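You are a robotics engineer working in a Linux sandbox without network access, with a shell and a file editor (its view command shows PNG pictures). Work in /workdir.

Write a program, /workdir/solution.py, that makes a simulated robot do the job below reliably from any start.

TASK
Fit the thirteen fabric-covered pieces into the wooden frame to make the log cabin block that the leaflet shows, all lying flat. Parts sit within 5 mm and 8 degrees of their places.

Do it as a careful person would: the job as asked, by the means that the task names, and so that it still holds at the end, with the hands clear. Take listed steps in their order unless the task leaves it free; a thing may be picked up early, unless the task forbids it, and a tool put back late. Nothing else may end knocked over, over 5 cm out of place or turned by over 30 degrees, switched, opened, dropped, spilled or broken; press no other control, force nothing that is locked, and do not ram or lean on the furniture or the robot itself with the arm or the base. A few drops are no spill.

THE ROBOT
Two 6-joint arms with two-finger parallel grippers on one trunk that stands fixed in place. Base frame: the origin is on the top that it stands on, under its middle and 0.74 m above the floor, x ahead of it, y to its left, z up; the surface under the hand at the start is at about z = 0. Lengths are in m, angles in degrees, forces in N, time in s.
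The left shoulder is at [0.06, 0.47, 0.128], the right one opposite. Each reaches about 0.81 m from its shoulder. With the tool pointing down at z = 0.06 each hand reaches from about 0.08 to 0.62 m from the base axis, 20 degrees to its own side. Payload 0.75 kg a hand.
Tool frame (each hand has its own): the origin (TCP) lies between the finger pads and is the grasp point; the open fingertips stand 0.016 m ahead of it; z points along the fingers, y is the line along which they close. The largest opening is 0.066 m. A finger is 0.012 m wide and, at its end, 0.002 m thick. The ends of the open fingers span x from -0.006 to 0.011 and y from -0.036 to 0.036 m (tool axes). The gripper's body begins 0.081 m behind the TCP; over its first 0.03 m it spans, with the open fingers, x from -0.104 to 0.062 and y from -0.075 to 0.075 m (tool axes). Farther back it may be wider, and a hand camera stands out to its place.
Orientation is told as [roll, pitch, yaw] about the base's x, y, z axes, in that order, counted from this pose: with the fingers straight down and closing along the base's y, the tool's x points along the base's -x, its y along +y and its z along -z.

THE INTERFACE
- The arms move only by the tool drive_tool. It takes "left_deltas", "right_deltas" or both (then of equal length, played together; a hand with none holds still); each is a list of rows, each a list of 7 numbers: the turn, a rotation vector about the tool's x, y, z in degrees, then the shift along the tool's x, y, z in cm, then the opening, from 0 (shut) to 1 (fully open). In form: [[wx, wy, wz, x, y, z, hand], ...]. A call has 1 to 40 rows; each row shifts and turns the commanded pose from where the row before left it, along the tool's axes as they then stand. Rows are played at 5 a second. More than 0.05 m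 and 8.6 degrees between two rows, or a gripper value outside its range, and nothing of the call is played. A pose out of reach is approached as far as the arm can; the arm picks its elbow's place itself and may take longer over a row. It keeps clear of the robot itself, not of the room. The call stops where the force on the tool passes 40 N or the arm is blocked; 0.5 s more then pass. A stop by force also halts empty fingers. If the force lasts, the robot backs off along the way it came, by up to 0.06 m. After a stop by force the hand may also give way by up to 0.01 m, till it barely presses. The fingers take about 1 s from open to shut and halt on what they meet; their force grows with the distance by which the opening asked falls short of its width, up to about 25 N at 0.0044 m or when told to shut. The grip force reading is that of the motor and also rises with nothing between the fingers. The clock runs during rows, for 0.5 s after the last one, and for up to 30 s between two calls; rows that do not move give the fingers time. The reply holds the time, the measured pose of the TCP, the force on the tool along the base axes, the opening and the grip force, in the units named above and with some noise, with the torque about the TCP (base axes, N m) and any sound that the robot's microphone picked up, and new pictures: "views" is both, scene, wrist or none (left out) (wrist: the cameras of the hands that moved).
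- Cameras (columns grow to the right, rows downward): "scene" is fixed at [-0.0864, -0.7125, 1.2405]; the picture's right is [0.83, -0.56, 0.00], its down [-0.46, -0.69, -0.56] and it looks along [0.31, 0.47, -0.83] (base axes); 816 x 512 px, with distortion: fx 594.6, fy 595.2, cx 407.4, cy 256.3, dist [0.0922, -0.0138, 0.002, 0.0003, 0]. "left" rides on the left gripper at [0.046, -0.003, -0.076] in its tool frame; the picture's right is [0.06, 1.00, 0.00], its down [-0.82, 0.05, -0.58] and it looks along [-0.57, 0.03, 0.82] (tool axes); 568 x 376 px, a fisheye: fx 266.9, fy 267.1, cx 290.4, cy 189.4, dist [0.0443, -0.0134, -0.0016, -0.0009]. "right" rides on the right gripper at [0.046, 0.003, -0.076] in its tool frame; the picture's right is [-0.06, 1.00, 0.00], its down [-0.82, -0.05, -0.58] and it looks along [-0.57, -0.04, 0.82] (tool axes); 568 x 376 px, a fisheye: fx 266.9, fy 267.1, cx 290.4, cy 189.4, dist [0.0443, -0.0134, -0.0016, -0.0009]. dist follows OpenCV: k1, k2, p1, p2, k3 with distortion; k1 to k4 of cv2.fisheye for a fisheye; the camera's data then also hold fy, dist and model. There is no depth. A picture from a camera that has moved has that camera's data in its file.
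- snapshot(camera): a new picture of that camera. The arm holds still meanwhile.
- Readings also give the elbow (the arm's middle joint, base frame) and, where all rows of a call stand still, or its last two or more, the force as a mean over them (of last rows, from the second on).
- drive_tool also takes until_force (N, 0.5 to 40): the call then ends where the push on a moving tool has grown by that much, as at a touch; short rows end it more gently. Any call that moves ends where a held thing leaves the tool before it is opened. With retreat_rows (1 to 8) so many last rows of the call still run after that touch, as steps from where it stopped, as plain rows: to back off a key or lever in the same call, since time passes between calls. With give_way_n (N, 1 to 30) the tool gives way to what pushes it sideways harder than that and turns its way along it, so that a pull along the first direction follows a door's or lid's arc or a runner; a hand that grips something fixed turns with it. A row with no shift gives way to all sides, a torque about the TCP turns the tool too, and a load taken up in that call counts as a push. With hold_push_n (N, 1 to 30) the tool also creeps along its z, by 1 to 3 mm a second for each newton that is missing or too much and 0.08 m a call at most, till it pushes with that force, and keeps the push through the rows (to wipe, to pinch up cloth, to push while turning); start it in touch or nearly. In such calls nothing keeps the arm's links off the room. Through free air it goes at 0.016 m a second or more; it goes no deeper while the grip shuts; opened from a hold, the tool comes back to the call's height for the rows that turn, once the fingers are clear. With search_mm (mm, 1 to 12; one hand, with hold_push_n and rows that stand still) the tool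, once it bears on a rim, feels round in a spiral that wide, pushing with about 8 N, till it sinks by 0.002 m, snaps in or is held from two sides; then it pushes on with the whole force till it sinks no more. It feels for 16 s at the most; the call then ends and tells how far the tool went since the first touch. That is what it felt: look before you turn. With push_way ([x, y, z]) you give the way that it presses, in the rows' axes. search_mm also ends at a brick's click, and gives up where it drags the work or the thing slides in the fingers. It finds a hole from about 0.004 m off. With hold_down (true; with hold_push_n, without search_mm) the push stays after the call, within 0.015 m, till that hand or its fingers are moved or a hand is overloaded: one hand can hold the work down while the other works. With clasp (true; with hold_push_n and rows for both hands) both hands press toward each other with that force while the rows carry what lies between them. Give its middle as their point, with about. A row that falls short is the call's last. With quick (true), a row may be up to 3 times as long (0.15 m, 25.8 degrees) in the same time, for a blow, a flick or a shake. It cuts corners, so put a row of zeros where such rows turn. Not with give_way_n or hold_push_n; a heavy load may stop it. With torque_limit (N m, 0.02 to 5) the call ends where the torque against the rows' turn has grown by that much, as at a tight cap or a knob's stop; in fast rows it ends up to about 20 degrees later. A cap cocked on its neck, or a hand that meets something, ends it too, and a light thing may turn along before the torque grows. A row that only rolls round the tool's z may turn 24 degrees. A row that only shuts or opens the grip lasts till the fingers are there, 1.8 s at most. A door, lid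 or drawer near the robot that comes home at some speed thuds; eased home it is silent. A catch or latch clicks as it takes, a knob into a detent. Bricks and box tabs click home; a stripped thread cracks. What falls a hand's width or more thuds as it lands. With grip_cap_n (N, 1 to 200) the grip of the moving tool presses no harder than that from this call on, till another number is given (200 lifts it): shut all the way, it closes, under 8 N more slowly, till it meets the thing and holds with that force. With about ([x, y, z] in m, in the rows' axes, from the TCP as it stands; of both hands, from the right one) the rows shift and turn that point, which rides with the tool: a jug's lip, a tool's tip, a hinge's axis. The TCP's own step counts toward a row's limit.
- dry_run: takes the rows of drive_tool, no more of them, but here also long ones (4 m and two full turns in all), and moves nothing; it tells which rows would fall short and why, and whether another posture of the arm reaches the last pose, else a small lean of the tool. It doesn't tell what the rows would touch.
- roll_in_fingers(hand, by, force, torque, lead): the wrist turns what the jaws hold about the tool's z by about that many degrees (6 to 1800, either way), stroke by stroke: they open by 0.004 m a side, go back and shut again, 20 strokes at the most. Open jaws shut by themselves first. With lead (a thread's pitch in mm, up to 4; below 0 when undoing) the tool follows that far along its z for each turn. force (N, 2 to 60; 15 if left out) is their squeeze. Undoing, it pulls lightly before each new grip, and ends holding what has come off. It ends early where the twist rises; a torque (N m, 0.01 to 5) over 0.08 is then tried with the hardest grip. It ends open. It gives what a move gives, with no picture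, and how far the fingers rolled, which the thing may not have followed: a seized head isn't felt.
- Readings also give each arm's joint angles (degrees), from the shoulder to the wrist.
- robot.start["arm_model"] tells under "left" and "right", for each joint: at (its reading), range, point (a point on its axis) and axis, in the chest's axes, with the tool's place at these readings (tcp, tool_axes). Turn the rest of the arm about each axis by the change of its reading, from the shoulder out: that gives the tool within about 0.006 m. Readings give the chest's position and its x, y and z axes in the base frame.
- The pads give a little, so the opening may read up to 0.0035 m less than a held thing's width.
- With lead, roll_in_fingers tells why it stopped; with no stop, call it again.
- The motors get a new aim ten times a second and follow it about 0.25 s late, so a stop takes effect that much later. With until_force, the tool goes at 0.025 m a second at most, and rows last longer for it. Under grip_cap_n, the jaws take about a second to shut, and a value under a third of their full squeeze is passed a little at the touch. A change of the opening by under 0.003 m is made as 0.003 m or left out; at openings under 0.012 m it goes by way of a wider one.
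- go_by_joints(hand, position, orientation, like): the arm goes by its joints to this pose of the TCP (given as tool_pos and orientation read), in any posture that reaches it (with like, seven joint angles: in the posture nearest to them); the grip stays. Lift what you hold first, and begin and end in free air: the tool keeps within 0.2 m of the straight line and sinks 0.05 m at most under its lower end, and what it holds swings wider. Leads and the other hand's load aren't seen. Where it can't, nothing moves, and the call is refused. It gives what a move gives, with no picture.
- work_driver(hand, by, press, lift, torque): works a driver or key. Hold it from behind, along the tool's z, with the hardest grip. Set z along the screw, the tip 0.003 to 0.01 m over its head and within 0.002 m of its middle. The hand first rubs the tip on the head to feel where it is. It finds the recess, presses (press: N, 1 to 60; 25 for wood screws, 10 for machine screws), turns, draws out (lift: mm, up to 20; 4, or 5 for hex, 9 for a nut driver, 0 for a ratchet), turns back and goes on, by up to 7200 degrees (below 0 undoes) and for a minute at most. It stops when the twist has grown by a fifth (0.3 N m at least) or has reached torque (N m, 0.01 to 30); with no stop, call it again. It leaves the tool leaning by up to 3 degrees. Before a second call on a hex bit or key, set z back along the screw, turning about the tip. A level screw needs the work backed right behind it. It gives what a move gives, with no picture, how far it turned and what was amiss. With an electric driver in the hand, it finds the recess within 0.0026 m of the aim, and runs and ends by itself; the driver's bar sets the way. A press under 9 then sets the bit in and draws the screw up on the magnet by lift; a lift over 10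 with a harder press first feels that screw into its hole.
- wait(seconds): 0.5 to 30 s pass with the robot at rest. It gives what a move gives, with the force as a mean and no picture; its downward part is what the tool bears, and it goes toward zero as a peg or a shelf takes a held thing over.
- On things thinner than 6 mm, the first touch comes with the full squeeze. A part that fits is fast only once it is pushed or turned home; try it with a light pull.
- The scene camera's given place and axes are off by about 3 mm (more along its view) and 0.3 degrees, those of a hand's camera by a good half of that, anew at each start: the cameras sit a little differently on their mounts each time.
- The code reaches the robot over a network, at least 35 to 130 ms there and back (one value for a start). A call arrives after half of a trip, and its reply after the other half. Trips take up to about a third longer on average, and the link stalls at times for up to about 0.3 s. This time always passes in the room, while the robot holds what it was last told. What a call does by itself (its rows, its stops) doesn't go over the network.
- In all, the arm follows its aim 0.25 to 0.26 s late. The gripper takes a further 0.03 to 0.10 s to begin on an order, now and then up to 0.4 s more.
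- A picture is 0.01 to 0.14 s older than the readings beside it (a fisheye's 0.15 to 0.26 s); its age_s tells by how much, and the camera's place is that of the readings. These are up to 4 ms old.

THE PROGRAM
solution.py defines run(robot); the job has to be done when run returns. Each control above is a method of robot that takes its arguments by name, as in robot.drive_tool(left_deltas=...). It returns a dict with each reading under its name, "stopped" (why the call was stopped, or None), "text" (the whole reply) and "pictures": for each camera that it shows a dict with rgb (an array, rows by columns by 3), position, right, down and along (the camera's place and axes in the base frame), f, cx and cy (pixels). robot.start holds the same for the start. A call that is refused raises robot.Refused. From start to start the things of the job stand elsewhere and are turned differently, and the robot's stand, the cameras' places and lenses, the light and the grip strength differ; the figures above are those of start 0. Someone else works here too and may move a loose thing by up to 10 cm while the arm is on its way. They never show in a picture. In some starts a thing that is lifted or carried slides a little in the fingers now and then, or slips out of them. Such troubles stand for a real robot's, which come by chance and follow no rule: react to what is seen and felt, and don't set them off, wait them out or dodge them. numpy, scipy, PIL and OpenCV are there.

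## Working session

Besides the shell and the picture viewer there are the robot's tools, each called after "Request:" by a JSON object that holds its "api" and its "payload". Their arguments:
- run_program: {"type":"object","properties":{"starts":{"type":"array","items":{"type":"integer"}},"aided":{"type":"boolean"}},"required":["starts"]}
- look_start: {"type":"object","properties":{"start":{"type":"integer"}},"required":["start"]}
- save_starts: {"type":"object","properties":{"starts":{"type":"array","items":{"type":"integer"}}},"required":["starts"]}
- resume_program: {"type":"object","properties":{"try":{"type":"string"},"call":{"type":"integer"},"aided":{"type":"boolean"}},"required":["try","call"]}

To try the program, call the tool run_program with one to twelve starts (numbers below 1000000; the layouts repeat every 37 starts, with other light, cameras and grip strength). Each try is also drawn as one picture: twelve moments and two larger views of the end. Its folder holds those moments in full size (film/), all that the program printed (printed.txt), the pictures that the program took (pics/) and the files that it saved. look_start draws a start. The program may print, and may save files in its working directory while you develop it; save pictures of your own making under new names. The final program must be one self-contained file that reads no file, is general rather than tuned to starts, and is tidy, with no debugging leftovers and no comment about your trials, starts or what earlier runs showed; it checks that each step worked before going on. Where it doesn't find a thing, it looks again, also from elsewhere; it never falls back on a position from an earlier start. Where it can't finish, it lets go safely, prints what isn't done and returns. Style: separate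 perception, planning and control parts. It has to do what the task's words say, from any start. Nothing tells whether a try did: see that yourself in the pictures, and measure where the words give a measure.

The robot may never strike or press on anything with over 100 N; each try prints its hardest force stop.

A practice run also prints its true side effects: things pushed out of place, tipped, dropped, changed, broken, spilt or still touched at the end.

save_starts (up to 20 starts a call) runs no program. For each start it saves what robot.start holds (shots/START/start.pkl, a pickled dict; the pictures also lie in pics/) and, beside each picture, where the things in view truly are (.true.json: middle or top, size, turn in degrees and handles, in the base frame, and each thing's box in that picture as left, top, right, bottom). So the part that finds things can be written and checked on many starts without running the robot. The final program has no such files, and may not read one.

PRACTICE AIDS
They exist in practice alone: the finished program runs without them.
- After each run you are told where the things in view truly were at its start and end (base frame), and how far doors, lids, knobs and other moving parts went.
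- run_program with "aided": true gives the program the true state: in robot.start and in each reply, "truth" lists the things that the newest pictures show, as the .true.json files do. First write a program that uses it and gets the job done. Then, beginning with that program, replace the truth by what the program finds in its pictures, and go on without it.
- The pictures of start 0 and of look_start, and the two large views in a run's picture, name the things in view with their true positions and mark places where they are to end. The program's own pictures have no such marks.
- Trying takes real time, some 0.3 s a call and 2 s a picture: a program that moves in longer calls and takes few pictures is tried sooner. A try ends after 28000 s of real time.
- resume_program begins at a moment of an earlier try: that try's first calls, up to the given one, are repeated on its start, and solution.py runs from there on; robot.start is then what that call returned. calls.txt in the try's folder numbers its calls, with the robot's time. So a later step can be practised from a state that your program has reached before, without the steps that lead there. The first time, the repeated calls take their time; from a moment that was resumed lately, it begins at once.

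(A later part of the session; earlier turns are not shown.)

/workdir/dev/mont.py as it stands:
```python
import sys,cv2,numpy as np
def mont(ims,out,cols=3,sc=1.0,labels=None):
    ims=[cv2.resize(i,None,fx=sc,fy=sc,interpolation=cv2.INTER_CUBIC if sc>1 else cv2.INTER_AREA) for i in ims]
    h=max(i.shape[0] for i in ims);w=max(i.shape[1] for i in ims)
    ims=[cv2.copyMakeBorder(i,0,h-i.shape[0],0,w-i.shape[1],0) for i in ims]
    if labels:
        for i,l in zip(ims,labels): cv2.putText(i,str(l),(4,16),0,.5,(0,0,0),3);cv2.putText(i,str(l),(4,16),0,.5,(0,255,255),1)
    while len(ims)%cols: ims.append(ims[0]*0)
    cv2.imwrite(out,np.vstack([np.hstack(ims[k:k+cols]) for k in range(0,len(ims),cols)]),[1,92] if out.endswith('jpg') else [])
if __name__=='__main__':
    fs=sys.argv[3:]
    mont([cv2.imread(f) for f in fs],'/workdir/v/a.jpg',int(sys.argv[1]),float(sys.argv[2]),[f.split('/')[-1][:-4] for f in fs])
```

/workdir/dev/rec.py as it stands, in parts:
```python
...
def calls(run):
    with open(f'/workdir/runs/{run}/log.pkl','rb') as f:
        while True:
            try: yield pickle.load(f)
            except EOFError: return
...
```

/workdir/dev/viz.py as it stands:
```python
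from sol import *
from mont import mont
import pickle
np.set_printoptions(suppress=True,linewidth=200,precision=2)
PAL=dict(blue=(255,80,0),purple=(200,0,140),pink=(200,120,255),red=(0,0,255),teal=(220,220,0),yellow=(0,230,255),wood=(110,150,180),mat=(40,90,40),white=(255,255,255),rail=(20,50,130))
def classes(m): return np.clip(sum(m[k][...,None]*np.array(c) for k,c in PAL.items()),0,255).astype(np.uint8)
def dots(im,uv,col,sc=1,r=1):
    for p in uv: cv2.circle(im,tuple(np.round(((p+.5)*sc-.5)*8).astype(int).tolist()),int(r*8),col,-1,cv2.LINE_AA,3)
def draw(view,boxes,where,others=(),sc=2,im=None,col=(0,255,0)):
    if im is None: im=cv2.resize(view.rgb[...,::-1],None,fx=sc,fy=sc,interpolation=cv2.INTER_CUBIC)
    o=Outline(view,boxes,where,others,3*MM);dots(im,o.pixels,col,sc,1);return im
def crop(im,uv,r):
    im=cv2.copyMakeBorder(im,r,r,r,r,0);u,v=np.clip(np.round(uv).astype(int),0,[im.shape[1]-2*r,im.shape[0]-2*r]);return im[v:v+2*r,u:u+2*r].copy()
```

View /workdir/runs/015_start41/film.png

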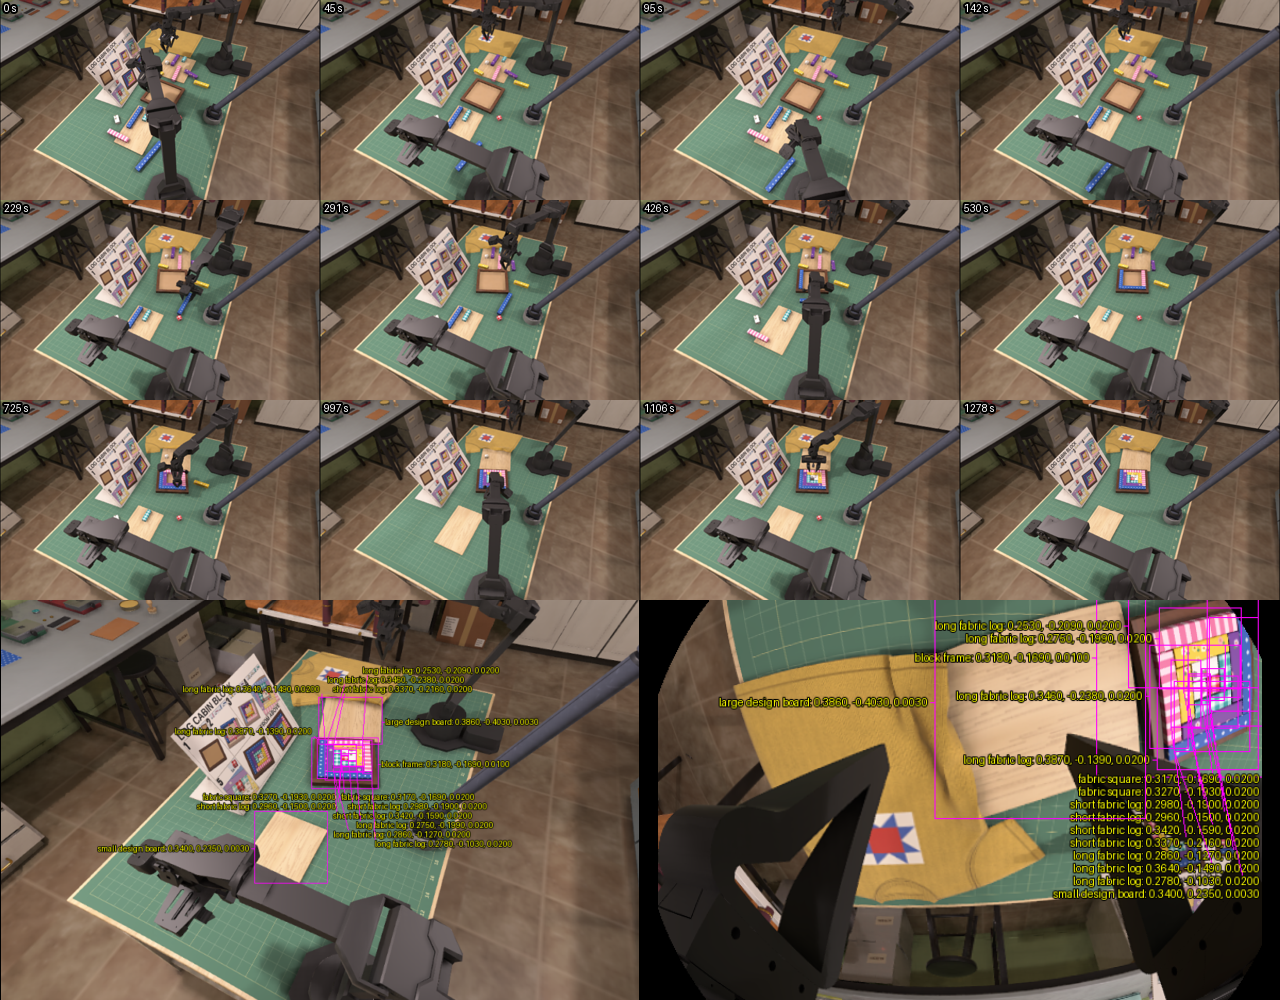

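```bash
cd /workdir; cat dev/wrap.py; cat dev/rec.py; sed -n 88,132p runs/015_start41/calls.txt | cut -c1-200
```

```text
"""Practice wrapper: runs sol.run with logging."""
import traceback,time,types,os
import rec
from viz import *
import sol
def fmt(d): return '[%4.1f %4.1f %4.1f|%5.2f %5.2f %5.2f]'%(*d[:3]/MM,*d[3:]/DEG)
def hook(robot,out='.',pictures=True,stream=None):
    log=stream or open(out+'/notes.txt','w')
    def note(tag,**k):
        s='%d t%.0f %s'%(robot.n,robot.last['clock'],tag)
        if tag=='candidate': s+=' %s %s h%.2f q%.2f c%.2f'%(k['piece'],np.round(k['fit'].pose[:3,3]*1000),k['height'],k['fit'].quality,k['cover'])
        elif tag=='survey': s+=' missing %s'%[str(p) for p in k['scene'].loose if p.pose is None]
        elif tag.startswith('find'): s+=' q%.2f %s %.1f'%(k['fit'].quality,np.round(k['fit'].pose[:2,3]*1000),yaw_of(k['fit'].pose)/DEG)
        elif tag=='plan': g=k['grip'];s+=' %s %s direct %d lean %.0f along %.2f twist %.0f roll %.0f'%(k['piece'],g.side,g.direct,g.lean/DEG,g.along,g.twist/DEG,g.roll/DEG)
        elif 'fit' in k:
            f=k['fit'];A=np.kron(np.eye(2),k['guess'][:3,:3]);s+=' q%.2f n%d g%s '%(f.quality,f.support,''.join('%d'%v.on_grid for v in k['views']))+fmt(A.T@difference(f.pose,k['guess']))
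            if 'cover' in k: s+=' c%.2f l%.2f'%(k['cover'],f.likeness)
            if 'tool' in k: h=inverse(k['tool'])@f.pose;s+=' hand '+fmt(np.r_[h[:3,3],turn_vector(h[:3,:3]@DOWN)])
            if pictures: cv2.imwrite(out+'/n%03d_%s.jpg'%(robot.n,tag),np.hstack([draw(v,k['boxes'],f.pose,k.get('others',())) for v in k['views']]))
        elif tag=='step':
            arm=k['arm'];ax=arm.reach.scene.slot(k['piece'])[:3,:3];A=np.kron(np.eye(2),ax)
            s+=' %s %s F%s'%(k['k'],fmt(A.T@difference(arm.tool@arm.held,k['end']@arm.held)),np.round(ax.T@robot.last[arm.side+'_force']))
        else: s+=' '+' '.join(fmt(v) if n=='miss' else '%s=%s'%(n,v) for n,v in k.items())
        print(s,file=log,flush=True)
    sol.note=note
def run(robot):
    robot=rec.Rec(robot);hook(robot)
    sol.print=lambda *a:print(*a,file=open('said.txt','a'))
    try: sol.run(robot)
    except Exception: traceback.print_exc(file=open('said.txt','a'));raise
"""Recording proxy and offline replay."""
import pickle,numpy as np,cv2,zlib
def pack(r):
    r=dict(r)
    if r.get('pictures'):
        r['pictures']={k:{**p,'rgb':cv2.imencode('.png',np.ascontiguousarray(p['rgb']))[1]} for k,p in r['pictures'].items()}
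    return r
def unpack(r):
    r=dict(r)
    if r.get('pictures'):
        r['pictures']={k:{**p,'rgb':cv2.imdecode(p['rgb'],1)} for k,p in r['pictures'].items()}
    return r
class Rec:
    def __init__(s,robot):
        s.robot=robot;s.start=robot.start;s.Refused=robot.Refused;s.f=open('log.pkl','wb');pickle.dump(('start',{},pack(s.start)),s.f);s.n=0;s.last=s.start
    def __getattr__(s,name):
        def call(**kw):
            s.n+=1
            try: r=getattr(s.robot,name)(**kw)
            except s.Refused as e:
                pickle.dump((name,kw,str(e)),s.f);s.f.flush();raise
            pickle.dump((name,kw,pack(r)),s.f);s.f.flush()
            if 'clock' in r: s.last=r
            if r.get('truth'): s.truth=r['truth']
            return r
        return call
def calls(run):
    with open(f'/workdir/runs/{run}/log.pkl','rb') as f:
        while True:
            try: yield pickle.load(f)
            except EOFError: return
class End(BaseException): pass
class Replay:
    class Refused(Exception): pass
    def __init__(s,run):
        s.it=calls(run);s.start=unpack(next(s.it)[2]);s.n=0;s.last=s.start
    def __getattr__(s,name):
        def call(**kw):
            s.n+=1
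            try: n,k,r=next(s.it)
            except StopIteration: raise End('log ends')
            if n!=name: raise End(f'diverged at {s.n}: {name} vs {n}')
            if isinstance(r,str): raise s.Refused(r)
            if 'clock' in r: s.last=r
            if r.get('truth'): s.truth=r['truth']
            return unpack(r)
        return call
88 142.4 s dry_run
89 145.8 s drive_tool
90 145.9 s snapshot
91 171.2 s dry_run
92 174.4 s drive_tool
93 174.5 s snapshot
94 176.8 s drive_tool
95 177.0 s snapshot
96 179.4 s drive_tool
97 179.5 s snapshot
98 181.0 s drive_tool
99 182.4 s drive_tool
100 183.8 s drive_tool
101 185.1 s drive_tool
102 187.1 s drive_tool
103 188.5 s drive_tool
104 192.7 s dry_run
105 200.6 s drive_tool
106 202.2 s drive_tool
107 203.6 s drive_tool
108 204.9 s drive_tool
109 206.1 s drive_tool
110 207.2 s drive_tool
111 209.2 s drive_tool
112 209.6 s dry_run
113 217.3 s drive_tool
114 217.5 s dry_run
115 223.9 s drive_tool
116 224.0 s snapshot
117 226.4 s drive_tool
118 226.5 s snapshot
119 229.2 s drive_tool
120 230.7 s drive_tool
121 230.8 s snapshot
122 232.2 s drive_tool
123 233.4 s drive_tool
124 235.5 s drive_tool
125 235.6 s snapshot
126 236.0 s dry_run
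127 239.4 s drive_tool
128 239.6 s snapshot
129 240.0 s dry_run
130 243.4 s drive_tool
131 244.9 s drive_tool
132 246.1 s drive_tool
```

```bash
cd /workdir; cat src/g_arm.py; cat src/f_plan.py
```

```text
# ---------------------------------------------------------------------------
# Control: one arm
# ---------------------------------------------------------------------------

class Trouble(Exception):
    """A step could not be made or did not work."""


class Friction:
    """Learns how far each joint trails its command: a sag, plus friction against the way it last moved."""

    def __init__(self):
        self.state = np.array([[0, 0.2], [0.4, 0.7], [0, 0.55], [0, 0.2], [0, 0.25], [0, 0.25]]) * DEG
        self.covariance = np.tile(np.diag([0.4 * DEG, 0.12 * DEG]) ** 2, (6, 1, 1))

    def lag(self, way):
        return self.state[:, 0] + self.state[:, 1] * way

    def learn(self, way, lag, travel):
        self.covariance += np.diag([0.02 * DEG + min(0.01 * travel, 0.2 * DEG), 0.01 * DEG]) ** 2
        slope = np.c_[np.ones(6), way]
        spread = np.einsum("jab,jb->ja", self.covariance, slope)
        noise = 0.05 * DEG + min(0.01 * travel, 0.15 * DEG)
        gain = spread / ((spread * slope).sum(1, keepdims=True) + noise ** 2)
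        self.state += gain * (lag - self.lag(way))[:, None]
        self.covariance -= gain[:, :, None] * spread[:, None, :]


class Arm:
    def __init__(self, robot, side, scene):
        self.robot, self.side = robot, side
        self.kinematics = Kinematics(robot.start, side)
        self.aim = tool_reading(robot.start, side)
        self.calibration = Calibration(self.kinematics, inverse(self.aim) @ View(robot.start["pictures"][side]).pose)
        self.reach = Reach(self.calibration, scene)
        self.friction = Friction()
        self.way = np.zeros(6)
        self.opening = FULL_OPENING
        self.mat = self.held = None
        self.read(robot.start)

    def read(self, reply):
        self.reading = tool_reading(reply, self.side)
        joints = np.array(reply[self.side + "_joint angles"])[Kinematics.JOINTS] * DEG
        solved = self.kinematics.solve(self.reading, joints)
        self.joints = joints if solved is None else solved
        self.gap = reply[self.side + "_finger_gap"]

    @property
    def tool(self):
        return self.calibration.tool(self.joints)

    @property
    def grips(self):
        return self.opening == 0 and self.gap > 15 * MM

    def develop(self, picture):
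        """The view of a picture just taken; it also refines the calibration."""
        view = View(picture)
        view.pose = self.tool @ self.calibration.mount
        located = locate_on_grid(view)
        view.on_grid = located is not None and self.calibration.update(self.joints, *located)
        view.pose = self.tool @ self.calibration.mount
        view.mask_fingers(self.calibration.mount, self.gap)
        mat = mat_colour(view.rgb) if view.on_grid or self.mat is None else None
        self.mat = self.mat if mat is None else mat
        view.materials = material_maps(view.rgb, self.mat)
        return view

    def look(self):
        return self.develop(self.robot.snapshot(camera=self.side)["pictures"][self.side])

    def joints_toward(self, tool, near):
        """The joint readings for a pose, drawn toward the shoulder as far as it lies out of reach."""
        inward = unit((self.kinematics.points[0] - tool[:3, 3]) * (1, 1, 0))
        for shift in np.arange(0, 50, 2) * MM:
            joints = self.calibration.joints(shifted(tool, inward * shift), near)
            if joints is not None and joints[2] > STRAIGHT_ELBOW + 9 * DEG:
                return joints
        raise Trouble("it is out of reach")

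    def rows(self, path, longest=1):
        """Rows that lead the joints through these true poses in spite of their lag, the last aim, and the joints' ways."""
        rows, aim, way, joints, anchor = [], self.aim, self.way, self.joints, self.joints
        for tool in path:
            joints = self.joints_toward(tool, joints)
            moves = np.abs(joints - anchor) > 0.04 * DEG
            way, anchor = np.where(moves, np.sign(joints - anchor), way), np.where(moves, joints, anchor)
            aimed = np.clip(joints + self.friction.lag(way), *(self.kinematics.limits + np.array([1, -1]) * DEG).T)
            if np.abs(aimed - joints).max() > 5 * DEG:
                raise Trouble("a joint is at its end")
            target = self.kinematics.forward(aimed)
            step = difference(target, aim)
            parts = int(max(np.linalg.norm(step[:3]) / (48 * MM), np.linalg.norm(step[3:]) / (8.3 * DEG)) / longest) + 1
            for target in line(aim, target, np.arange(1, parts + 1) / parts):
                local = inverse(aim) @ target
                rows.append([*(turn_vector(local[:3, :3]) / DEG).tolist(), *(local[:3, 3] * 100).tolist(),
                             float(self.opening / FULL_OPENING)])
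                aim = target
        return rows, aim, way

    def can_follow(self, path, onward=(), opening=None):
        """Asks the robot whether it would meet itself or fall short on this path, and onward with that opening."""
        try:
            rows = self.rows(path[::-1][::len(path) // 20 + 1][::-1] + list(onward), longest=10)[0]
            for row in rows[-len(onward):] if opening else ():
                row[6] = float(opening / FULL_OPENING)
            return "short" not in self.robot.dry_run(**{self.side + "_deltas": rows})["text"]
        except (Trouble, self.robot.Refused):
            return False

    def play(self, rows):
        for first in range(0, len(rows), 40):
            reply = self.robot.drive_tool(**{self.side + "_deltas": rows[first:first + 40]})
            self.read(reply)
            if reply["stopped"] or "short" in reply["text"] or "out of reach" in reply["text"]:
                self.aim, self.way = self.reading, np.zeros(6)
                raise Trouble(reply["stopped"] or "fell short")

    def still_rows(self, count):
        return [[0.0] * 6 + [float(self.opening / FULL_OPENING)]] * count

    def follow(self, path, rest=1, touching=False):
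        before = self.joints
        rows, self.aim, self.way = self.rows(path)
        self.play(rows + self.still_rows(rest))
        aimed = self.kinematics.solve(self.aim, self.joints)
        if aimed is not None and not touching:
            self.friction.learn(self.way, aimed - self.joints, np.abs(self.joints - before).max())

    def move(self, tool, rest=1, touching=False):
        self.follow(eased_line(self.tool, tool), rest, touching)

    def rise(self):
        if self.tool[2, 3] < TRAVEL_HEIGHT - 8 * MM:
            self.move(at_height(self.tool, TRAVEL_HEIGHT))

    def travel(self, tool, load=None, onward=(), opening=None):
        """Goes there if there is a clear route from which the poses onward can be reached too; returns whether it did."""
        self.rise()
        for path in itertools.islice(self.reach.routes(self.tool, tool, load), 4):
            if self.can_follow(path, onward, opening):
                self.follow(path)
                return True
        return False

    def settle(self, tool, shift=MM, angle=0.5 * DEG, tries=3):
        """Corrects the pose in free air until it is that near."""
        for _ in range(tries):
            miss = difference(tool, self.tool)
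            if np.linalg.norm(miss[:3] * (1, 1, 0.7)) < shift and np.linalg.norm(miss[3:] * (0.7, 0.7, 1)) < angle:
                return
            self.follow(line(self.tool, tool, (0.3, 0.6, 0.85, 1)), rest=0)

    def slide(self, start, end, way=Z, within=1.2 * MM, most=3 * MM):
        """Moves slowly while touching; then, till it is within so much of the end along that way, aims beyond it."""
        self.follow(slow_line(start, end), rest=0, touching=True)
        trim = 0.0
        for _ in range(4):
            miss = (end - self.tool)[:3, 3] @ way
            if abs(miss) < within or abs(trim) >= most:
                return
            trim = np.clip(trim + 0.6 * miss, -most, most)
            self.follow([shifted(end, way * trim)], rest=0, touching=True)

    def set_opening(self, opening):
        self.opening = opening
        self.play(self.still_rows(1))


# ---------------------------------------------------------------------------
# Planning
# ---------------------------------------------------------------------------

GRIP_DEPTH = 7.5 * MM
TRAVEL_HEIGHT = 82 * MM
STRAIGHT_ELBOW = 11 * DEG
SHOULDER_SWING = np.array([-66, 76.5]) * DEG
HANDOVER_COST = 1.8
LEANS = np.arange(-40, 41, 8) * DEG
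FITTING_LEANS = LEANS[2:-2]
TOPPLING_ROLL = 46 * DEG


def surface_points(low, high, spacing=18 * MM):
    ticks = [np.linspace(a, b, int((b - a) / spacing) + 2) for a, b in zip(low, high)]
    points = np.array(list(itertools.product(*ticks)))
    return points[(np.isclose(points, low) | np.isclose(points, high)).any(1)]


# The hand in the tool's axes: as points, and as the balls (x, y, z, radius) that the robot keeps clear of its own arm.
PALM_POINTS = np.vstack([surface_points((-0.04, -0.075, -0.13), (0.065, 0.075, -0.08)),
                         surface_points((-0.115, -0.035, -0.17), (-0.04, 0.035, -0.08)),
                         surface_points((-0.045, -0.045, -0.24), (0.045, 0.045, -0.13))])
HAND_POINTS = np.vstack([surface_points((-0.006, -0.03, -0.02), (0.011, 0.03, 0.016)),
                         surface_points((-0.015, -0.06, -0.08), (0.03, 0.06, -0.04)), PALM_POINTS])
HAND_BALLS = np.array([(x, way * y, z, radius) for way in (1, -1) for x, y, z, radius in
                       ((5, 8, 11, 4), (0, 41, -35, 25), (-93, 24, -129, 16), (-2, 32, -90, 49))]) * MM


def grip_pose(piece_pose, lean=0.0, along=0.0, roll=0.0):
    """The tool's pose for gripping a piece across its width. It may lean along the piece and roll about it."""
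    depth = GRIP_DEPTH + 8 * MM * abs(np.sin(roll))
    tips = pose((along, 0, PIECE_HEIGHT / 2 - depth), turn(X * roll) @ turn(Y * lean) @ DOWN)
    return piece_pose @ tips @ pose(-Z * FINGERTIP)


def fingertips(opening):
    return np.array(list(itertools.product((-6 * MM, 6 * MM), (-opening / 2, opening / 2), (FINGERTIP,))))


def lifted(tool):
    return at_height(tool, max(TRAVEL_HEIGHT, tool[2, 3] + 35 * MM))


def load_points(piece, held):
    return transform(held, surface_points(-piece.box.size / 2, piece.box.size / 2))


def eased(count):
    return (1 - np.cos(np.linspace(0, np.pi, count + 1)[1:])) / 2


def line(start, end, fractions):
    step = difference(end, start)
    return [nudged(start, step * fraction) for fraction in fractions]


def slow_line(start, end, shift=1.5 * MM, angle=2 * DEG):
    step = difference(end, start)
    count = int(max(np.linalg.norm(step[:3]) / shift, np.linalg.norm(step[3:]) / angle)) + 1
    return line(start, end, np.arange(1, count + 1) / count)


def eased_line(start, end, shift=12 * MM):
    step = difference(end, start)
    return line(start, end, eased(int(max(np.linalg.norm(step[:3]) / shift, np.linalg.norm(step[3:]) / (3.5 * DEG))) + 2))


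def cheapest_first(options, first_cost, further_cost):
    """Yields the options of finite cost, the cheapest first. The further cost is worked out only where it matters."""
    queue = []
    for order, option in enumerate(sorted(options, key=first_cost)):
        while queue and queue[0][0] <= first_cost(option):
            yield heapq.heappop(queue)[2]
        cost = first_cost(option) + further_cost(option)
        if cost < np.inf:
            heapq.heappush(queue, (cost, order, option))
    yield from (option for _, _, option in sorted(queue))


class Reach:
    """Judges poses and lays out routes for one arm among the known obstacles."""

    def __init__(self, calibration, scene):
        self.calibration, self.kinematics, self.scene = calibration, calibration.kinematics, scene

    def clearance(self, tool, load=None):
        points = transform(tool, HAND_POINTS if load is None else np.vstack([HAND_POINTS, load]))
        return min(box.distance(points).min() for box in self.scene.obstacles)

    def own_clearance(self, joints):
        """The hand's distance from its own upper arm and from the arm's foot."""
        tool, (_, shoulder, elbow, *_), _ = self.kinematics.chain(joints)
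        body = np.vstack([np.c_[np.linspace(shoulder, elbow, 12), np.full(12, 0.04)], (shoulder[0] + 0.007, shoulder[1], 0.035, 0.11)])
        apart = np.linalg.norm(transform(tool, HAND_BALLS[:, :3])[:, None] - body[:, :3], axis=-1)
        return (apart - body[:, 3] - HAND_BALLS[:, 3:]).min()

    def cost(self, tool, load=None, margin=12 * MM):
        """How awkward a pose is; infinite where it is out of reach or too near something."""
        clearance, palm = self.clearance(tool, load), transform(tool, PALM_POINTS)[:, 2].min()
        joints = self.calibration.joints(tool) if clearance >= margin and palm > 28 * MM else None
        if joints is None:
            return np.inf
        low, high = np.vstack([SHOULDER_SWING, self.kinematics.limits[1:] + np.array([3, -3]) * DEG]).T
        room, bend, own = np.minimum(joints - low, high - joints).min(), joints[2] - STRAIGHT_ELBOW, self.own_clearance(joints)
        if bend < 15 * DEG or room < DEG or own < 4 * MM:
            return np.inf
        return float(4 * ramp(bend, 55 * DEG, 15 * DEG) ** 2 + ramp(room, 5 * DEG, DEG) + 2 * ramp(own, 25 * MM, 4 * MM)
                     + ramp(clearance, 35 * MM, 12 * MM) + ramp(palm, 45 * MM, 28 * MM) + 0.5 * ramp(abs(joints[5]), 130 * DEG, 175 * DEG))

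    def visit_cost(self, tools, load=None):
        """The cost of coming down from the travel height through these poses."""
        worst = 0.0
        for tool in [*tools, lifted(tools[0])]:
            worst = max(worst, self.cost(tool, load) if worst < np.inf else worst)
        return worst

    def first_viewpoint(self, tool):
        """A pose from which to look at what lies at a grip: back along the tool's axis, or else straight above."""
        back = shifted(tool, tool[:3, 2] * (lifted(tool) - tool)[2, 3] / tool[2, 2])
        return back if self.cost(back) < self.cost(lifted(tool)) + 1.5 else lifted(tool)

    def second_viewpoint(self, first, piece):
        """A pose beside the first from which the piece's height and its nearer end show."""
        sideways, backward = unit(first[:3, 1] * (1, 1, 0)), unit(first[:3, 0] * (1, 1, 0))
        best = max(0.0, piece.length / 2 - 40 * MM)
        options = [(shifted(first, sideways * side + backward * back + Z * 15 * MM), (best - back) / 0.05 + (40 * MM - abs(side)) / 0.03)
                   for side in np.array([40, -40, 20, -20, 0]) * MM for back in (best, best / 2, 0, -30 * MM) if side or back]
        return min(options, key=lambda option: 0.5 * self.cost(option[0]) + option[1])[0]

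    def arc(self, start, end, inward, upward):
        """Poses along a swing about the shoulder that bulges inward and upward by so much."""
        shoulder, sign = self.kinematics.points[0], self.kinematics.sign
        places = np.array([start[:3, 3], end[:3, 3]]) - shoulder
        radius, heading = np.hypot(places[:, 0], places[:, 1]), np.arctan2(places[:, 1], places[:, 0])
        roll = [self.kinematics.wrist_roll(tool) for tool in (start, end)]
        yaw = yaw_of(start) + np.array([0, sign * (roll[1] - roll[0]) + heading[1] - heading[0]])
        leans = [turn_vector(turn(-Z * angle) @ tool[:3, :3] @ DOWN @ turn(Z * np.pi)) for angle, tool in zip(yaw, (start, end))]
        length = np.linalg.norm([np.ptp(radius), np.ptp(heading) * radius.max(), np.ptp(places[:, 2])]) + abs(inward) + upward
        count = int(max(length / (22 * MM), (np.ptp(yaw) + np.linalg.norm(leans[1] - leans[0])) / (4.5 * DEG))) + 3
        poses = []
        for fraction in eased(count):
            mix, bulge = np.array([1 - fraction, fraction]), np.sin(np.pi * fraction)
            place = turn(Z * (mix @ heading)) @ X * (mix @ radius - inward * bulge) + Z * (mix @ places[:, 2] + upward * bulge)
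            poses.append(pose(shoulder + place, turn(Z * (mix @ yaw)) @ turn(mix @ leans) @ turn(Z * np.pi) @ DOWN))
        return poses

    def routes(self, start, end, load=None):
        """Clear routes between two poses, the most direct first."""
        margin = min(12 * MM, self.clearance(start, load) - MM, self.clearance(end, load) - MM)
        for upward, inward in itertools.product((0, 0.08), (0, 0.03, 0.06, -0.05, 0.1, 0.15, -0.1, 0.2)):
            poses = self.arc(start, end, inward, upward)
            leaving = [tool for tool in poses[:-1:2] if np.linalg.norm((tool - start)[:3, 3]) > 20 * MM]
            if all(self.cost(tool, load, margin) < np.inf for tool in leaving):
                yield poses


def insertion_poses(scene, piece):
    """The held piece's poses from above its slot until it is level inside it.

    One end dips in, short of its wall, is pushed against that wall, and keeps
    pushing while the other end comes down. Between walls on all sides, a corner dips.
    """
    slot, (rim_ahead, rim_behind, outer_rim, _), enclosed = scene.slot(piece), scene.rims(piece), scene.is_enclosed(piece)
    dip, spare, back = (4.2 + 0.5 * piece.cells) * MM, (2.5 + 0.3 * piece.cells) * MM, -(3.5 + 0.4 * piece.cells) * MM
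    pitch = np.arcsin(max(0.0, rim_behind - rim_ahead + dip + spare) / piece.length)
    roll = np.arcsin((dip + spare) / CELL) * enclosed
    corner = np.array([piece.length, CELL, -PIECE_HEIGHT]) / 2

    def posed(along, outward, height, tilt):
        place = transform(slot, corner + (along, outward, 0))
        axes = slot[:3, :3] @ turn(np.array([-roll, pitch, 0]) * tilt)
        return pose(np.r_[place[:2], height], axes) @ pose(-corner)

    push = np.array([2.5, 3.5]) * MM
    outward = push if enclosed else (0.8 * back, 0.8 * back)
    return [posed(back, back, FRAME_FLOOR + PIECE_HEIGHT + 6 * MM, 1),
            posed(back, back, rim_ahead - dip, 1),
            posed(push[0], outward[0], rim_ahead - dip, 1),
            posed(push[1], outward[1], min(rim_ahead, rim_behind, outer_rim) - 6.5 * MM, 0)]


def seating_poses(scene, piece, level, held):
    """The tool's poses with the level piece against the outer wall, and then as deep as floor and fingertips allow."""
    place = transform(scene.slot(piece), (0.5 * MM, 2.5 * MM, 0))
    home = pose(place, level[:3, :3]) @ inverse(held)
    tips = transform(home, fingertips(0))[:, 2].min()
    return shifted(home, Z * (level[2, 3] - place[2])), shifted(home, Z * max(MM, max(scene.rims(piece)[2:]) + MM - tips))


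@dataclass
class Grip:
    """How an arm takes a piece, and whether it carries it straight to its slot or puts it down for another grip.

    The tool may lean along the piece, grip it off its middle (by a share of its
    length), roll about it, and twist it round on the table as the fingers shut.
    """

    side: str
    quarters: int
    lean: float
    along: float = 0.0
    twist: float = 0.0
    roll: float = 0.0
    direct: bool = False

    @property
    def awkwardness(self):
        return (self.lean / (20 * DEG)) ** 2 + (self.along / 0.18) ** 2 + abs(self.twist) / (16 * DEG) + abs(self.roll) / (4 * DEG)

    @property
    def span(self):
        """The least opening that fits round the piece."""
        return CELL / np.cos(self.twist) + 20 * MM * abs(np.tan(self.twist)) + 8 * MM * abs(np.sin(self.roll))

    def gripped(self, piece, where):
        """The pose of a piece that lies there once the fingers have shut on it."""
        square = where if abs(roll_of(where)) > 6 * DEG else without_roll(where)
        return square @ flat_pose(self.along * piece.length, 0, 0, self.twist) @ pose(-X * self.along * piece.length)

    def tool(self, piece, where):
        return grip_pose(self.gripped(piece, where), self.lean, self.along * piece.length, self.roll)

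    def room(self, piece, where, neighbours):
        """The room for the fingertips beside the piece, and for the piece where it is twisted to."""
        points = transform(self.tool(piece, where), fingertips(self.span))
        if self.twist:
            points = np.vstack([points, load_points(piece, self.gripped(piece, where))])
        return min(box.distance(points).min() for box in neighbours if box.material != "wood")

    def opening(self, piece, where, neighbours):
        return min(FULL_OPENING, self.span + np.clip(2 * (self.room(piece, where, neighbours) - 3 * MM), 6 * MM, 11 * MM))


def placings(scene, reach, piece, held):
    """The cost and the quarter turns of each way in which the held piece can go into its slot."""
    poses, load = insertion_poses(scene, piece), load_points(piece, held)
    costs = [(reach.visit_cost([turned_about(poses[step], quarters) @ inverse(held) for step in (0, 3)], load), quarters)
             for quarters in piece.turns]
    return sorted(option for option in costs if option[0] < np.inf)


def placing_cost(scene, reaches, piece, grip):
    if abs(grip.lean) > FITTING_LEANS[-1] or abs(grip.along) > 0.25 or grip.twist or grip.roll:
        return np.inf
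    return min(placings(scene, reaches[grip.side], piece, inverse(grip.tool(piece, np.eye(4)))), default=[np.inf])[0]


def grip_costs(scene, reaches, piece):
    """The cost of getting the piece into its slot from each plain grip, straight or after a regrip; the best first."""
    rated = []
    for side in reaches:
        grips = [Grip(side, 0, lean) for lean in LEANS]
        costs = np.array([grip.awkwardness + placing_cost(scene, reaches, piece, grip) for grip in grips])
        rated += [(min(cost, grip.awkwardness + HANDOVER_COST + costs.min()), grip) for cost, grip in zip(costs, grips)]
    return sorted(rated, key=lambda option: option[0])


def plan_grips(scene, reaches, piece):
    """Yields the ways to take a piece, the best first."""
    neighbours, where = scene.neighbours(piece), piece.pose
    handover = HANDOVER_COST * (1 + piece.handovers) + min(grip_costs(scene, reaches, piece)[0][0], 10)

    def further_cost(grip):
        turned = turned_about(where, grip.quarters)
        cost = reaches[grip.side].visit_cost([grip.tool(piece, turned)])
        if cost == np.inf:
            return cost
        placing = np.inf if piece.on_side else placing_cost(scene, reaches, piece, grip)
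        grip.direct = placing < handover
        hides_tilt = piece.cells < 3 and grip.lean > 10 * DEG
        return cost + min(placing, handover) + hides_tilt + 7 * ramp(grip.room(piece, turned, neighbours), 11 * MM, 2 * MM) ** 2

    offsets = (0.0, -0.2, 0.2, -0.33, 0.33) if piece.cells > 2 else (0.0,)
    twists, rolls = np.array([0, -20, 20, -40, 40]) * DEG * (piece.cells > 1), np.array([0, -12, 12, -24, 24]) * DEG
    choices = itertools.product(reaches, piece.turns, LEANS, offsets, set(twists), rolls)
    return cheapest_first(itertools.starmap(Grip, choices), lambda grip: grip.awkwardness, further_cost)


def free_places(scene, piece):
    """The poses in which a piece would lie clear on the frame's floor, the mat or a board."""
    top, (floor, *others) = scene.top, scene.neighbours(piece) + scene.obstacles
    room, inside = np.min([box.ground_distance(top.points) for box in others], 0), floor.ground_distance(top.points) < 0
    outside = top.table() * ~inside * (room > 12 * MM)
    grounds = ((inside * (room > 3 * MM), FRAME_FLOOR, 1, 0.99), (outside * top.materials["mat"], 0.0, 2, 0.92),
               (outside * top.materials["wood"], BOARD_HEIGHT, 2, 0.92))
    size, places = (piece.length + 12 * MM, CELL + (100 if piece.on_side else 26) * MM), []
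    for (ground, height, step, share), angle in itertools.product(grounds, np.arange(0, 180, 30) * DEG):
        spots = transform(scene.frame, np.array(list(itertools.product(*[range(-28, 29, step)] * 2, [0]))) * CELL / 2)
        yaw = yaw_of(scene.frame) + angle
        free = top.at(top.mean(ground.astype(np.float32), yaw, (0, 0), size), spots) > share
        places += [flat_pose(x, y, height + PIECE_HEIGHT / 2, yaw + half) for x, y, _ in spots[free] for half in (0, np.pi)]
    return places


def resting_places(scene, reaches, side, piece, held):
    """Yields poses in which an arm can put a piece down for a better grip, the best first.

    A piece that is on its side is best put down on an edge, rolled so far that it topples flat.
    """
    load, takers = load_points(piece, held), grip_costs(scene, reaches, piece)

    def rolled(place, roll):
        rise = (PIECE_HEIGHT * abs(np.sin(roll)) + CELL * np.cos(roll) - PIECE_HEIGHT) / 2 + MM
        return place @ pose(Z * rise, turn(X * roll))

    def first_cost(place):
        return 10 * np.linalg.norm((place - scene.frame)[:2, 3]) - 8 * abs(roll_of(place))

    def further_cost(place):
        put, take = reaches[side].visit_cost([place @ inverse(held)], load), 6.0
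        for (cost, grip), quarters in itertools.product(takers, piece.turns):
            if cost < take and put < np.inf and not piece.on_side:
                take = min(take, cost + reaches[grip.side].visit_cost([grip.tool(piece, turned_about(place, quarters))]))
        return put + take

    places = sorted(free_places(scene, piece), key=first_cost)[:1500]
    if piece.on_side:
        places = [rolled(place, way * TOPPLING_ROLL) for place in places for way in (1, -1, 0)]
    return cheapest_first(places, first_cost, further_cost)


def pressing_poses(scene, reaches, piece):
    """The arms and poses for pressing a piece's higher end home with shut fingers, the best first."""
    slot, (_, ahead, behind) = scene.slot(piece), scene.misfit(piece, piece.pose)
    spot = slot @ pose(X * (piece.length - CELL) / 2 * np.clip((ahead - behind) / (3 * MM), -1, 1))
    grips = itertools.starmap(Grip, itertools.product(reaches, range(4), FITTING_LEANS))
    options = [(grip.side, grip.tool(piece, turned_about(spot, grip.quarters)), abs(grip.lean) / (8 * DEG)) for grip in grips]
    return [option[:2] for option in cheapest_first(options, lambda option: option[2], lambda option: reaches[option[0]].visit_cost([option[1]]))]


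# For two rounds of looking: the left tool's x, y and z, and its pitch and yaw in degrees. The right arm mirrors them.
VIEWPOINTS = (((0.33, 0.13, 0.22, 0, 0), (0.21, 0.10, 0.24, 0, 0), (0.15, 0.21, 0.24, 26, 0),
               (0.22, 0.32, 0.24, 0, 0), (0.43, 0.31, 0.24, 0, 0), (0.31, 0.48, 0.24, 0, 0)),
              ((0.39, 0.09, 0.19, 0, 0), (0.27, 0.08, 0.19, 0, 0), (0.16, 0.12, 0.2, 10, 0), (0.13, 0.24, 0.2, 15, -30),
               (0.27, 0.27, 0.19, 0, 0), (0.46, 0.35, 0.19, 0, 0), (0.42, 0.52, 0.19, 0, 0), (0.28, 0.55, 0.2, 15, 0)))
PARKING = VIEWPOINTS[0][-1]


def viewpoint(sign, x, y, z, pitch, yaw):
    return pose((x, sign * y, z), turn(Z * sign * yaw * DEG) @ turn(Y * pitch * DEG) @ DOWN)


def block_viewpoints(scene, sign):
    """Poses above the frame's half on one arm's side."""
    x, y = scene.frame[:2, 3]
    return [viewpoint(sign, x + ahead, sign * y + 0.04, 0.11, 0, 0) for ahead in (-0.05, 0.03)]
```

```bash
cd /workdir; cat > dev/moved.py <<'E'
"""When did the frame / boards move (by truth)?"""
import sys,rec,numpy as np
for run in sys.argv[1:]:
    last={}
    for n,(name,kw,r) in enumerate(rec.calls(run)):
        if isinstance(r,str) or not r.get('truth'): continue
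        for t in r['truth']:
            nm=t['name']
            if 'fabric' in nm and 'board' not in nm: continue
            p=np.array(t.get('middle',t.get('top')));a=t.get('turn',t.get('turn_deg',0))
            if nm in last and (np.linalg.norm(p-last[nm][1])>0.003):
                print(run,nm,'calls',last[nm][0],'->',n,'t%.0f'%r['clock'],last[nm][1],'->',p,last[nm][2],a)
            last[nm]=(n,p,a)
E
cd dev; python3 - <<'E'
import rec
for n,(name,kw,r) in enumerate(rec.calls('015_start41')):
    print(r['truth'][0]);break
E
python3 moved.py 015_start41
```

```text
{'name': 'block frame', 'centre': [0.322, -0.032, 0.01], 'size': [0.211, 0.211, 0.02], 'yaw': -93.0, 'tilt': 0, 'foot_top_z': [0.0, 0.02]}Traceback (most recent call last):
  File "/workdir/dev/moved.py", line 11, in <module>
    if nm in last and (np.linalg.norm(p-last[nm][1])>0.003):
                                      ~^~~~~~~~~~~~
TypeError: unsupported operand type(s) for -: 'NoneType' and 'NoneType'
```

```bash
cd /workdir/dev; sed -i "s/t.get('middle',t.get('top')));a=t.get('turn',t.get('turn_deg',0))/t['centre']);a=t.get('yaw',0)/" moved.py; python3 moved.py 015_start41 015_start39 015_start40 015_start44 015_start45 015_start59; ls ../runs | head -80 | tr '\n' ' '
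```

```text
015_start41 block frame calls 104 -> 105 t201 [ 0.322 -0.032  0.01 ] -> [ 0.317 -0.162  0.01 ] -93.0 -70.0
015_start41 large design board calls 104 -> 105 t201 [ 0.35  -0.315  0.003] -> [ 0.381 -0.396  0.003] -91.0 -74.0
015_start41 block frame calls 105 -> 106 t202 [ 0.317 -0.162  0.01 ] -> [ 0.316 -0.168  0.01 ] -70.0 -67.0
015_start41 large design board calls 105 -> 106 t202 [ 0.381 -0.396  0.003] -> [ 0.385 -0.403  0.003] -74.0 -72.0
003_start6 004_start0 005_start1 006_start1 007_start2 007_start7 008_start0 008_start25 008_start30 008_start35 008_start40 008_start41 008_start46 008_start57 008_start6 008_start73 009_start0 009_start7 010_start0 011_start0 011_start7 012_start37 012_start39 012_start42 012_start43 012_start50 012_start56 012_start59 012_start62 012_start67 012_start72 013_start10 013_start15 013_start9 014_start37 014_start39 014_start42 014_start43 014_start50 014_start56 014_start59 014_start62 014_start67 014_start72 015_start39 015_start40 015_start41 015_start44 015_start45 015_start59 
```

```bash
cd /workdir/dev; python3 - <<'E'
import rec,numpy as np
for n,(name,kw,r) in enumerate(rec.calls('015_start41')):
    if 95<=n<=111 and not isinstance(r,str) and 'clock' in r:
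        print(n,name,len(kw.get('left_deltas',[])),r['clock'],r['left_tool_pos'],r['left_orientation'],r['left_force'],r['left_finger_gap'],r['stopped'])
        for t in r.get('truth',[]):
            if abs(max(t['size'])-0.163)<0.01 or 'frame' in t['name']: print('     ',t)
    if n>111:break
E
cd ..; ls runs/015_start41/film; python3 dev/mont.py 2 1 runs/015_start41/n095_piece.jpg runs/015_start41/n097_near.jpg
```

```text
96 drive_tool 7 179.4 [0.2282, 0.481, 0.0481] [2.7, 16.0, 34.1] [0.7, 0.5, 3.3] 0.06 None
      {'name': 'block frame', 'centre': [0.322, -0.032, 0.01], 'size': [0.211, 0.211, 0.02], 'yaw': -93.0, 'tilt': 0, 'foot_top_z': [0.0, 0.02]}
98 drive_tool 3 181.0 [0.2288, 0.4796, 0.0292] [2.7, 16.0, 34.3] [1.1, 0.5, 3.6] 0.06 None
      {'name': 'block frame', 'centre': [0.322, -0.032, 0.01], 'size': [0.211, 0.211, 0.02], 'yaw': -93.0, 'tilt': 0, 'foot_top_z': [0.0, 0.02]}
99 drive_tool 4 182.4 [0.2276, 0.4796, 0.0288] [2.9, 15.7, 33.6] [5.9, 0.4, -1.4] 0.06 None
      {'name': 'block frame', 'centre': [0.322, -0.032, 0.01], 'size': [0.211, 0.211, 0.02], 'yaw': -93.0, 'tilt': 0, 'foot_top_z': [0.0, 0.02]}
100 drive_tool 1 183.8 [0.2281, 0.4792, 0.0287] [2.5, 15.5, 33.3] [1.5, -0.5, 0.2] 0.0256 None
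      {'name': 'block frame', 'centre': [0.322, -0.032, 0.01], 'size': [0.211, 0.211, 0.02], 'yaw': -93.0, 'tilt': 0, 'foot_top_z': [0.0, 0.02]}
101 drive_tool 3 185.1 [0.2283, 0.4792, 0.0286] [2.5, 15.5, 33.3] [2.8, -0.7, -0.5] 0.0256 None
      {'name': 'block frame', 'centre': [0.322, -0.032, 0.01], 'size': [0.211, 0.211, 0.02], 'yaw': -93.0, 'tilt': 0, 'foot_top_z': [0.0, 0.02]}
102 drive_tool 7 187.1 [0.229, 0.4806, 0.0815] [2.1, 15.4, 34.2] [1.5, -5.2, -7.6] 0.0246 None
      {'name': 'block frame', 'centre': [0.322, -0.032, 0.01], 'size': [0.211, 0.211, 0.02], 'yaw': -93.0, 'tilt': 0, 'foot_top_z': [0.0, 0.02]}
103 drive_tool 4 188.5 [0.2291, 0.4807, 0.0818] [2.1, 15.4, 34.3] [1.0, -4.5, -6.8] 0.0246 None
      {'name': 'block frame', 'centre': [0.322, -0.032, 0.01], 'size': [0.211, 0.211, 0.02], 'yaw': -93.0, 'tilt': 0, 'foot_top_z': [0.0, 0.02]}
105 drive_tool 36 200.6 [0.1889, 0.0225, 0.085] [-3.8, 12.9, 84.0] [-0.5, 6.8, 2.2] 0.0235 None
      {'name': 'block frame', 'centre': [0.317, -0.162, 0.01], 'size': [0.211, 0.211, 0.02], 'yaw': -70.0, 'tilt': 0, 'foot_top_z': [0.0, 0.02]}
106 drive_tool 5 202.2 [0.1826, 0.0181, 0.0523] [-2.8, 13.7, 84.6] [1.5, 0.6, 5.1] 0.0234 None
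      {'name': 'block frame', 'centre': [0.316, -0.168, 0.01], 'size': [0.211, 0.211, 0.02], 'yaw': -67.0, 'tilt': 0, 'foot_top_z': [0.0, 0.02]}
107 drive_tool 4 203.6 [0.1777, 0.017, 0.0496] [-1.9, 14.1, 84.6] [1.2, 5.3, 2.6] 0.0234 None
      {'name': 'block frame', 'centre': [0.316, -0.168, 0.01], 'size': [0.211, 0.211, 0.02], 'yaw': -67.0, 'tilt': 0, 'foot_top_z': [0.0, 0.02]}
108 drive_tool 3 204.9 [0.1753, 0.0156, 0.0324] [-1.8, 14.4, 83.6] [-0.5, -0.3, 4.5] 0.0234 None
      {'name': 'block frame', 'centre': [0.316, -0.168, 0.01], 'size': [0.211, 0.211, 0.02], 'yaw': -67.0, 'tilt': 0, 'foot_top_z': [0.0, 0.02]}
109 drive_tool 3 206.1 [0.1752, 0.0156, 0.0287] [-2.1, 14.1, 83.5] [1.1, -0.6, 4.0] 0.0234 None
      {'name': 'block frame', 'centre': [0.316, -0.168, 0.01], 'size': [0.211, 0.211, 0.02], 'yaw': -67.0, 'tilt': 0, 'foot_top_z': [0.0, 0.02]}
110 drive_tool 1 207.2 [0.174, 0.0162, 0.0268] [-1.7, 14.1, 83.8] [0.9, -0.9, 2.4] 0.0314 None
      {'name': 'block frame', 'centre': [0.316, -0.168, 0.01], 'size': [0.211, 0.211, 0.02], 'yaw': -67.0, 'tilt': 0, 'foot_top_z': [0.0, 0.02]}
111 drive_tool 7 209.2 [0.1753, 0.0164, 0.0743] [-1.8, 13.5, 83.7] [0.8, -0.8, -5.7] 0.0314 None
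      {'name': 'block frame', 'centre': [0.316, -0.168, 0.01], 'size': [0.211, 0.211, 0.02], 'yaw': -67.0, 'tilt': 0, 'foot_top_z': [0.0, 0.02]}
00_0s.png
01_45s.png
02_95s.png
03_142s.png
04_229s.png
05_291s.png
06_426s.png
07_530s.png
08_725s.png
09_997s.png
10_1106s.png
11_1278s.png
```

```bash
cd /workdir/dev; python3 - <<'E'
import rec,numpy as np
for n,(name,kw,r) in enumerate(rec.calls('015_start41')):
    if 95<=n<=111 and not isinstance(r,str):
        for t in r.get('truth',[]):
            if max(t['size'])>0.15 and 'log' in t['name'] and t['centre'][1]>0.3 or ('log' in t['name'] and n>=105 and t['centre'][0]<0.24 and max(t['size'])>0.15): print(n,'     ',t)
    if n>111:break
E
cd ..; rm -f v/a.jpg; python3 dev/mont.py 1 1 runs/015_start41/n095_piece.jpg runs/015_start41/n097_near.jpg; ls v/a.jpg; cat dev/mont.py
```

```text
95       {'name': 'long fabric log', 'centre': [0.217, 0.441, 0.01], 'size': [0.175, 0.025, 0.02], 'yaw': 75.0, 'tilt': 0, 'foot_top_z': [0.0, 0.02]}
96       {'name': 'long fabric log', 'centre': [0.217, 0.441, 0.01], 'size': [0.175, 0.025, 0.02], 'yaw': 75.0, 'tilt': 0, 'foot_top_z': [0.0, 0.02]}
97       {'name': 'long fabric log', 'centre': [0.217, 0.441, 0.01], 'size': [0.175, 0.025, 0.02], 'yaw': 75.0, 'tilt': 0, 'foot_top_z': [0.0, 0.02]}
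98       {'name': 'long fabric log', 'centre': [0.217, 0.441, 0.01], 'size': [0.175, 0.025, 0.02], 'yaw': 75.0, 'tilt': 0, 'foot_top_z': [0.0, 0.02]}
99       {'name': 'long fabric log', 'centre': [0.217, 0.441, 0.01], 'size': [0.175, 0.025, 0.02], 'yaw': 75.0, 'tilt': 0, 'foot_top_z': [0.0, 0.02]}
100       {'name': 'long fabric log', 'centre': [0.201, 0.449, 0.01], 'size': [0.175, 0.025, 0.02], 'yaw': 45.0, 'tilt': 0, 'foot_top_z': [0.0, 0.02]}
101       {'name': 'long fabric log', 'centre': [0.201, 0.449, 0.01], 'size': [0.175, 0.025, 0.02], 'yaw': 45.0, 'tilt': 0, 'foot_top_z': [0.0, 0.02]}
102       {'name': 'long fabric log', 'centre': [0.207, 0.452, 0.049], 'size': [0.175, 0.025, 0.02], 'yaw': 44.0, 'tilt': 28, 'foot_top_z': [0.001, 0.097]}
103       {'name': 'long fabric log', 'centre': [0.207, 0.453, 0.049], 'size': [0.175, 0.025, 0.02], 'yaw': 44.0, 'tilt': 28, 'foot_top_z': [0.001, 0.097]}
104       {'name': 'long fabric log', 'centre': [0.208, 0.453, 0.05], 'size': [0.175, 0.025, 0.02], 'yaw': 44.0, 'tilt': 29, 'foot_top_z': [0.002, 0.098]}
105       {'name': 'long fabric log', 'centre': [0.187, -0.012, 0.053], 'size': [0.175, 0.025, 0.02], 'yaw': 90.0, 'tilt': 26, 'foot_top_z': [0.006, 0.1]}
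106       {'name': 'long fabric log', 'centre': [0.18, -0.019, 0.028], 'size': [0.175, 0.025, 0.02], 'yaw': 88.0, 'tilt': 12, 'foot_top_z': [0.0, 0.056]}
107       {'name': 'long fabric log', 'centre': [0.175, -0.021, 0.026], 'size': [0.175, 0.025, 0.02], 'yaw': 88.0, 'tilt': 11, 'foot_top_z': [0.0, 0.052]}
108       {'name': 'long fabric log', 'centre': [0.172, -0.024, 0.013], 'size': [0.175, 0.025, 0.02], 'yaw': 86.0, 'tilt': 2, 'foot_top_z': [0.0, 0.026]}
109       {'name': 'long fabric log', 'centre': [0.172, -0.024, 0.01], 'size': [0.175, 0.025, 0.02], 'yaw': 86.0, 'tilt': 0, 'foot_top_z': [0.0, 0.021]}
110       {'name': 'long fabric log', 'centre': [0.172, -0.024, 0.01], 'size': [0.175, 0.025, 0.02], 'yaw': 86.0, 'tilt': 0, 'foot_top_z': [0.0, 0.02]}
111       {'name': 'long fabric log', 'centre': [0.172, -0.024, 0.01], 'size': [0.175, 0.025, 0.02], 'yaw': 86.0, 'tilt': 0, 'foot_top_z': [0.0, 0.02]}
v/a.jpg
import sys,cv2,numpy as np
def mont(ims,out,cols=3,sc=1.0,labels=None):
    ims=[cv2.resize(i,None,fx=sc,fy=sc,interpolation=cv2.INTER_CUBIC if sc>1 else cv2.INTER_AREA) for i in ims]
    h=max(i.shape[0] for i in ims);w=max(i.shape[1] for i in ims)
    ims=[cv2.copyMakeBorder(i,0,h-i.shape[0],0,w-i.shape[1],0) for i in ims]
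    if labels:
        for i,l in zip(ims,labels): cv2.putText(i,str(l),(4,16),0,.5,(0,0,0),3);cv2.putText(i,str(l),(4,16),0,.5,(0,255,255),1)
    while len(ims)%cols: ims.append(ims[0]*0)
    cv2.imwrite(out,np.vstack([np.hstack(ims[k:k+cols]) for k in range(0,len(ims),cols)]),[1,92] if out.endswith('jpg') else [])
if __name__=='__main__':
    fs=sys.argv[3:]
    mont([cv2.imread(f) for f in fs],'/workdir/v/a.jpg',int(sys.argv[1]),float(sys.argv[2]),[f.split('/')[-1][:-4] for f in fs])
```

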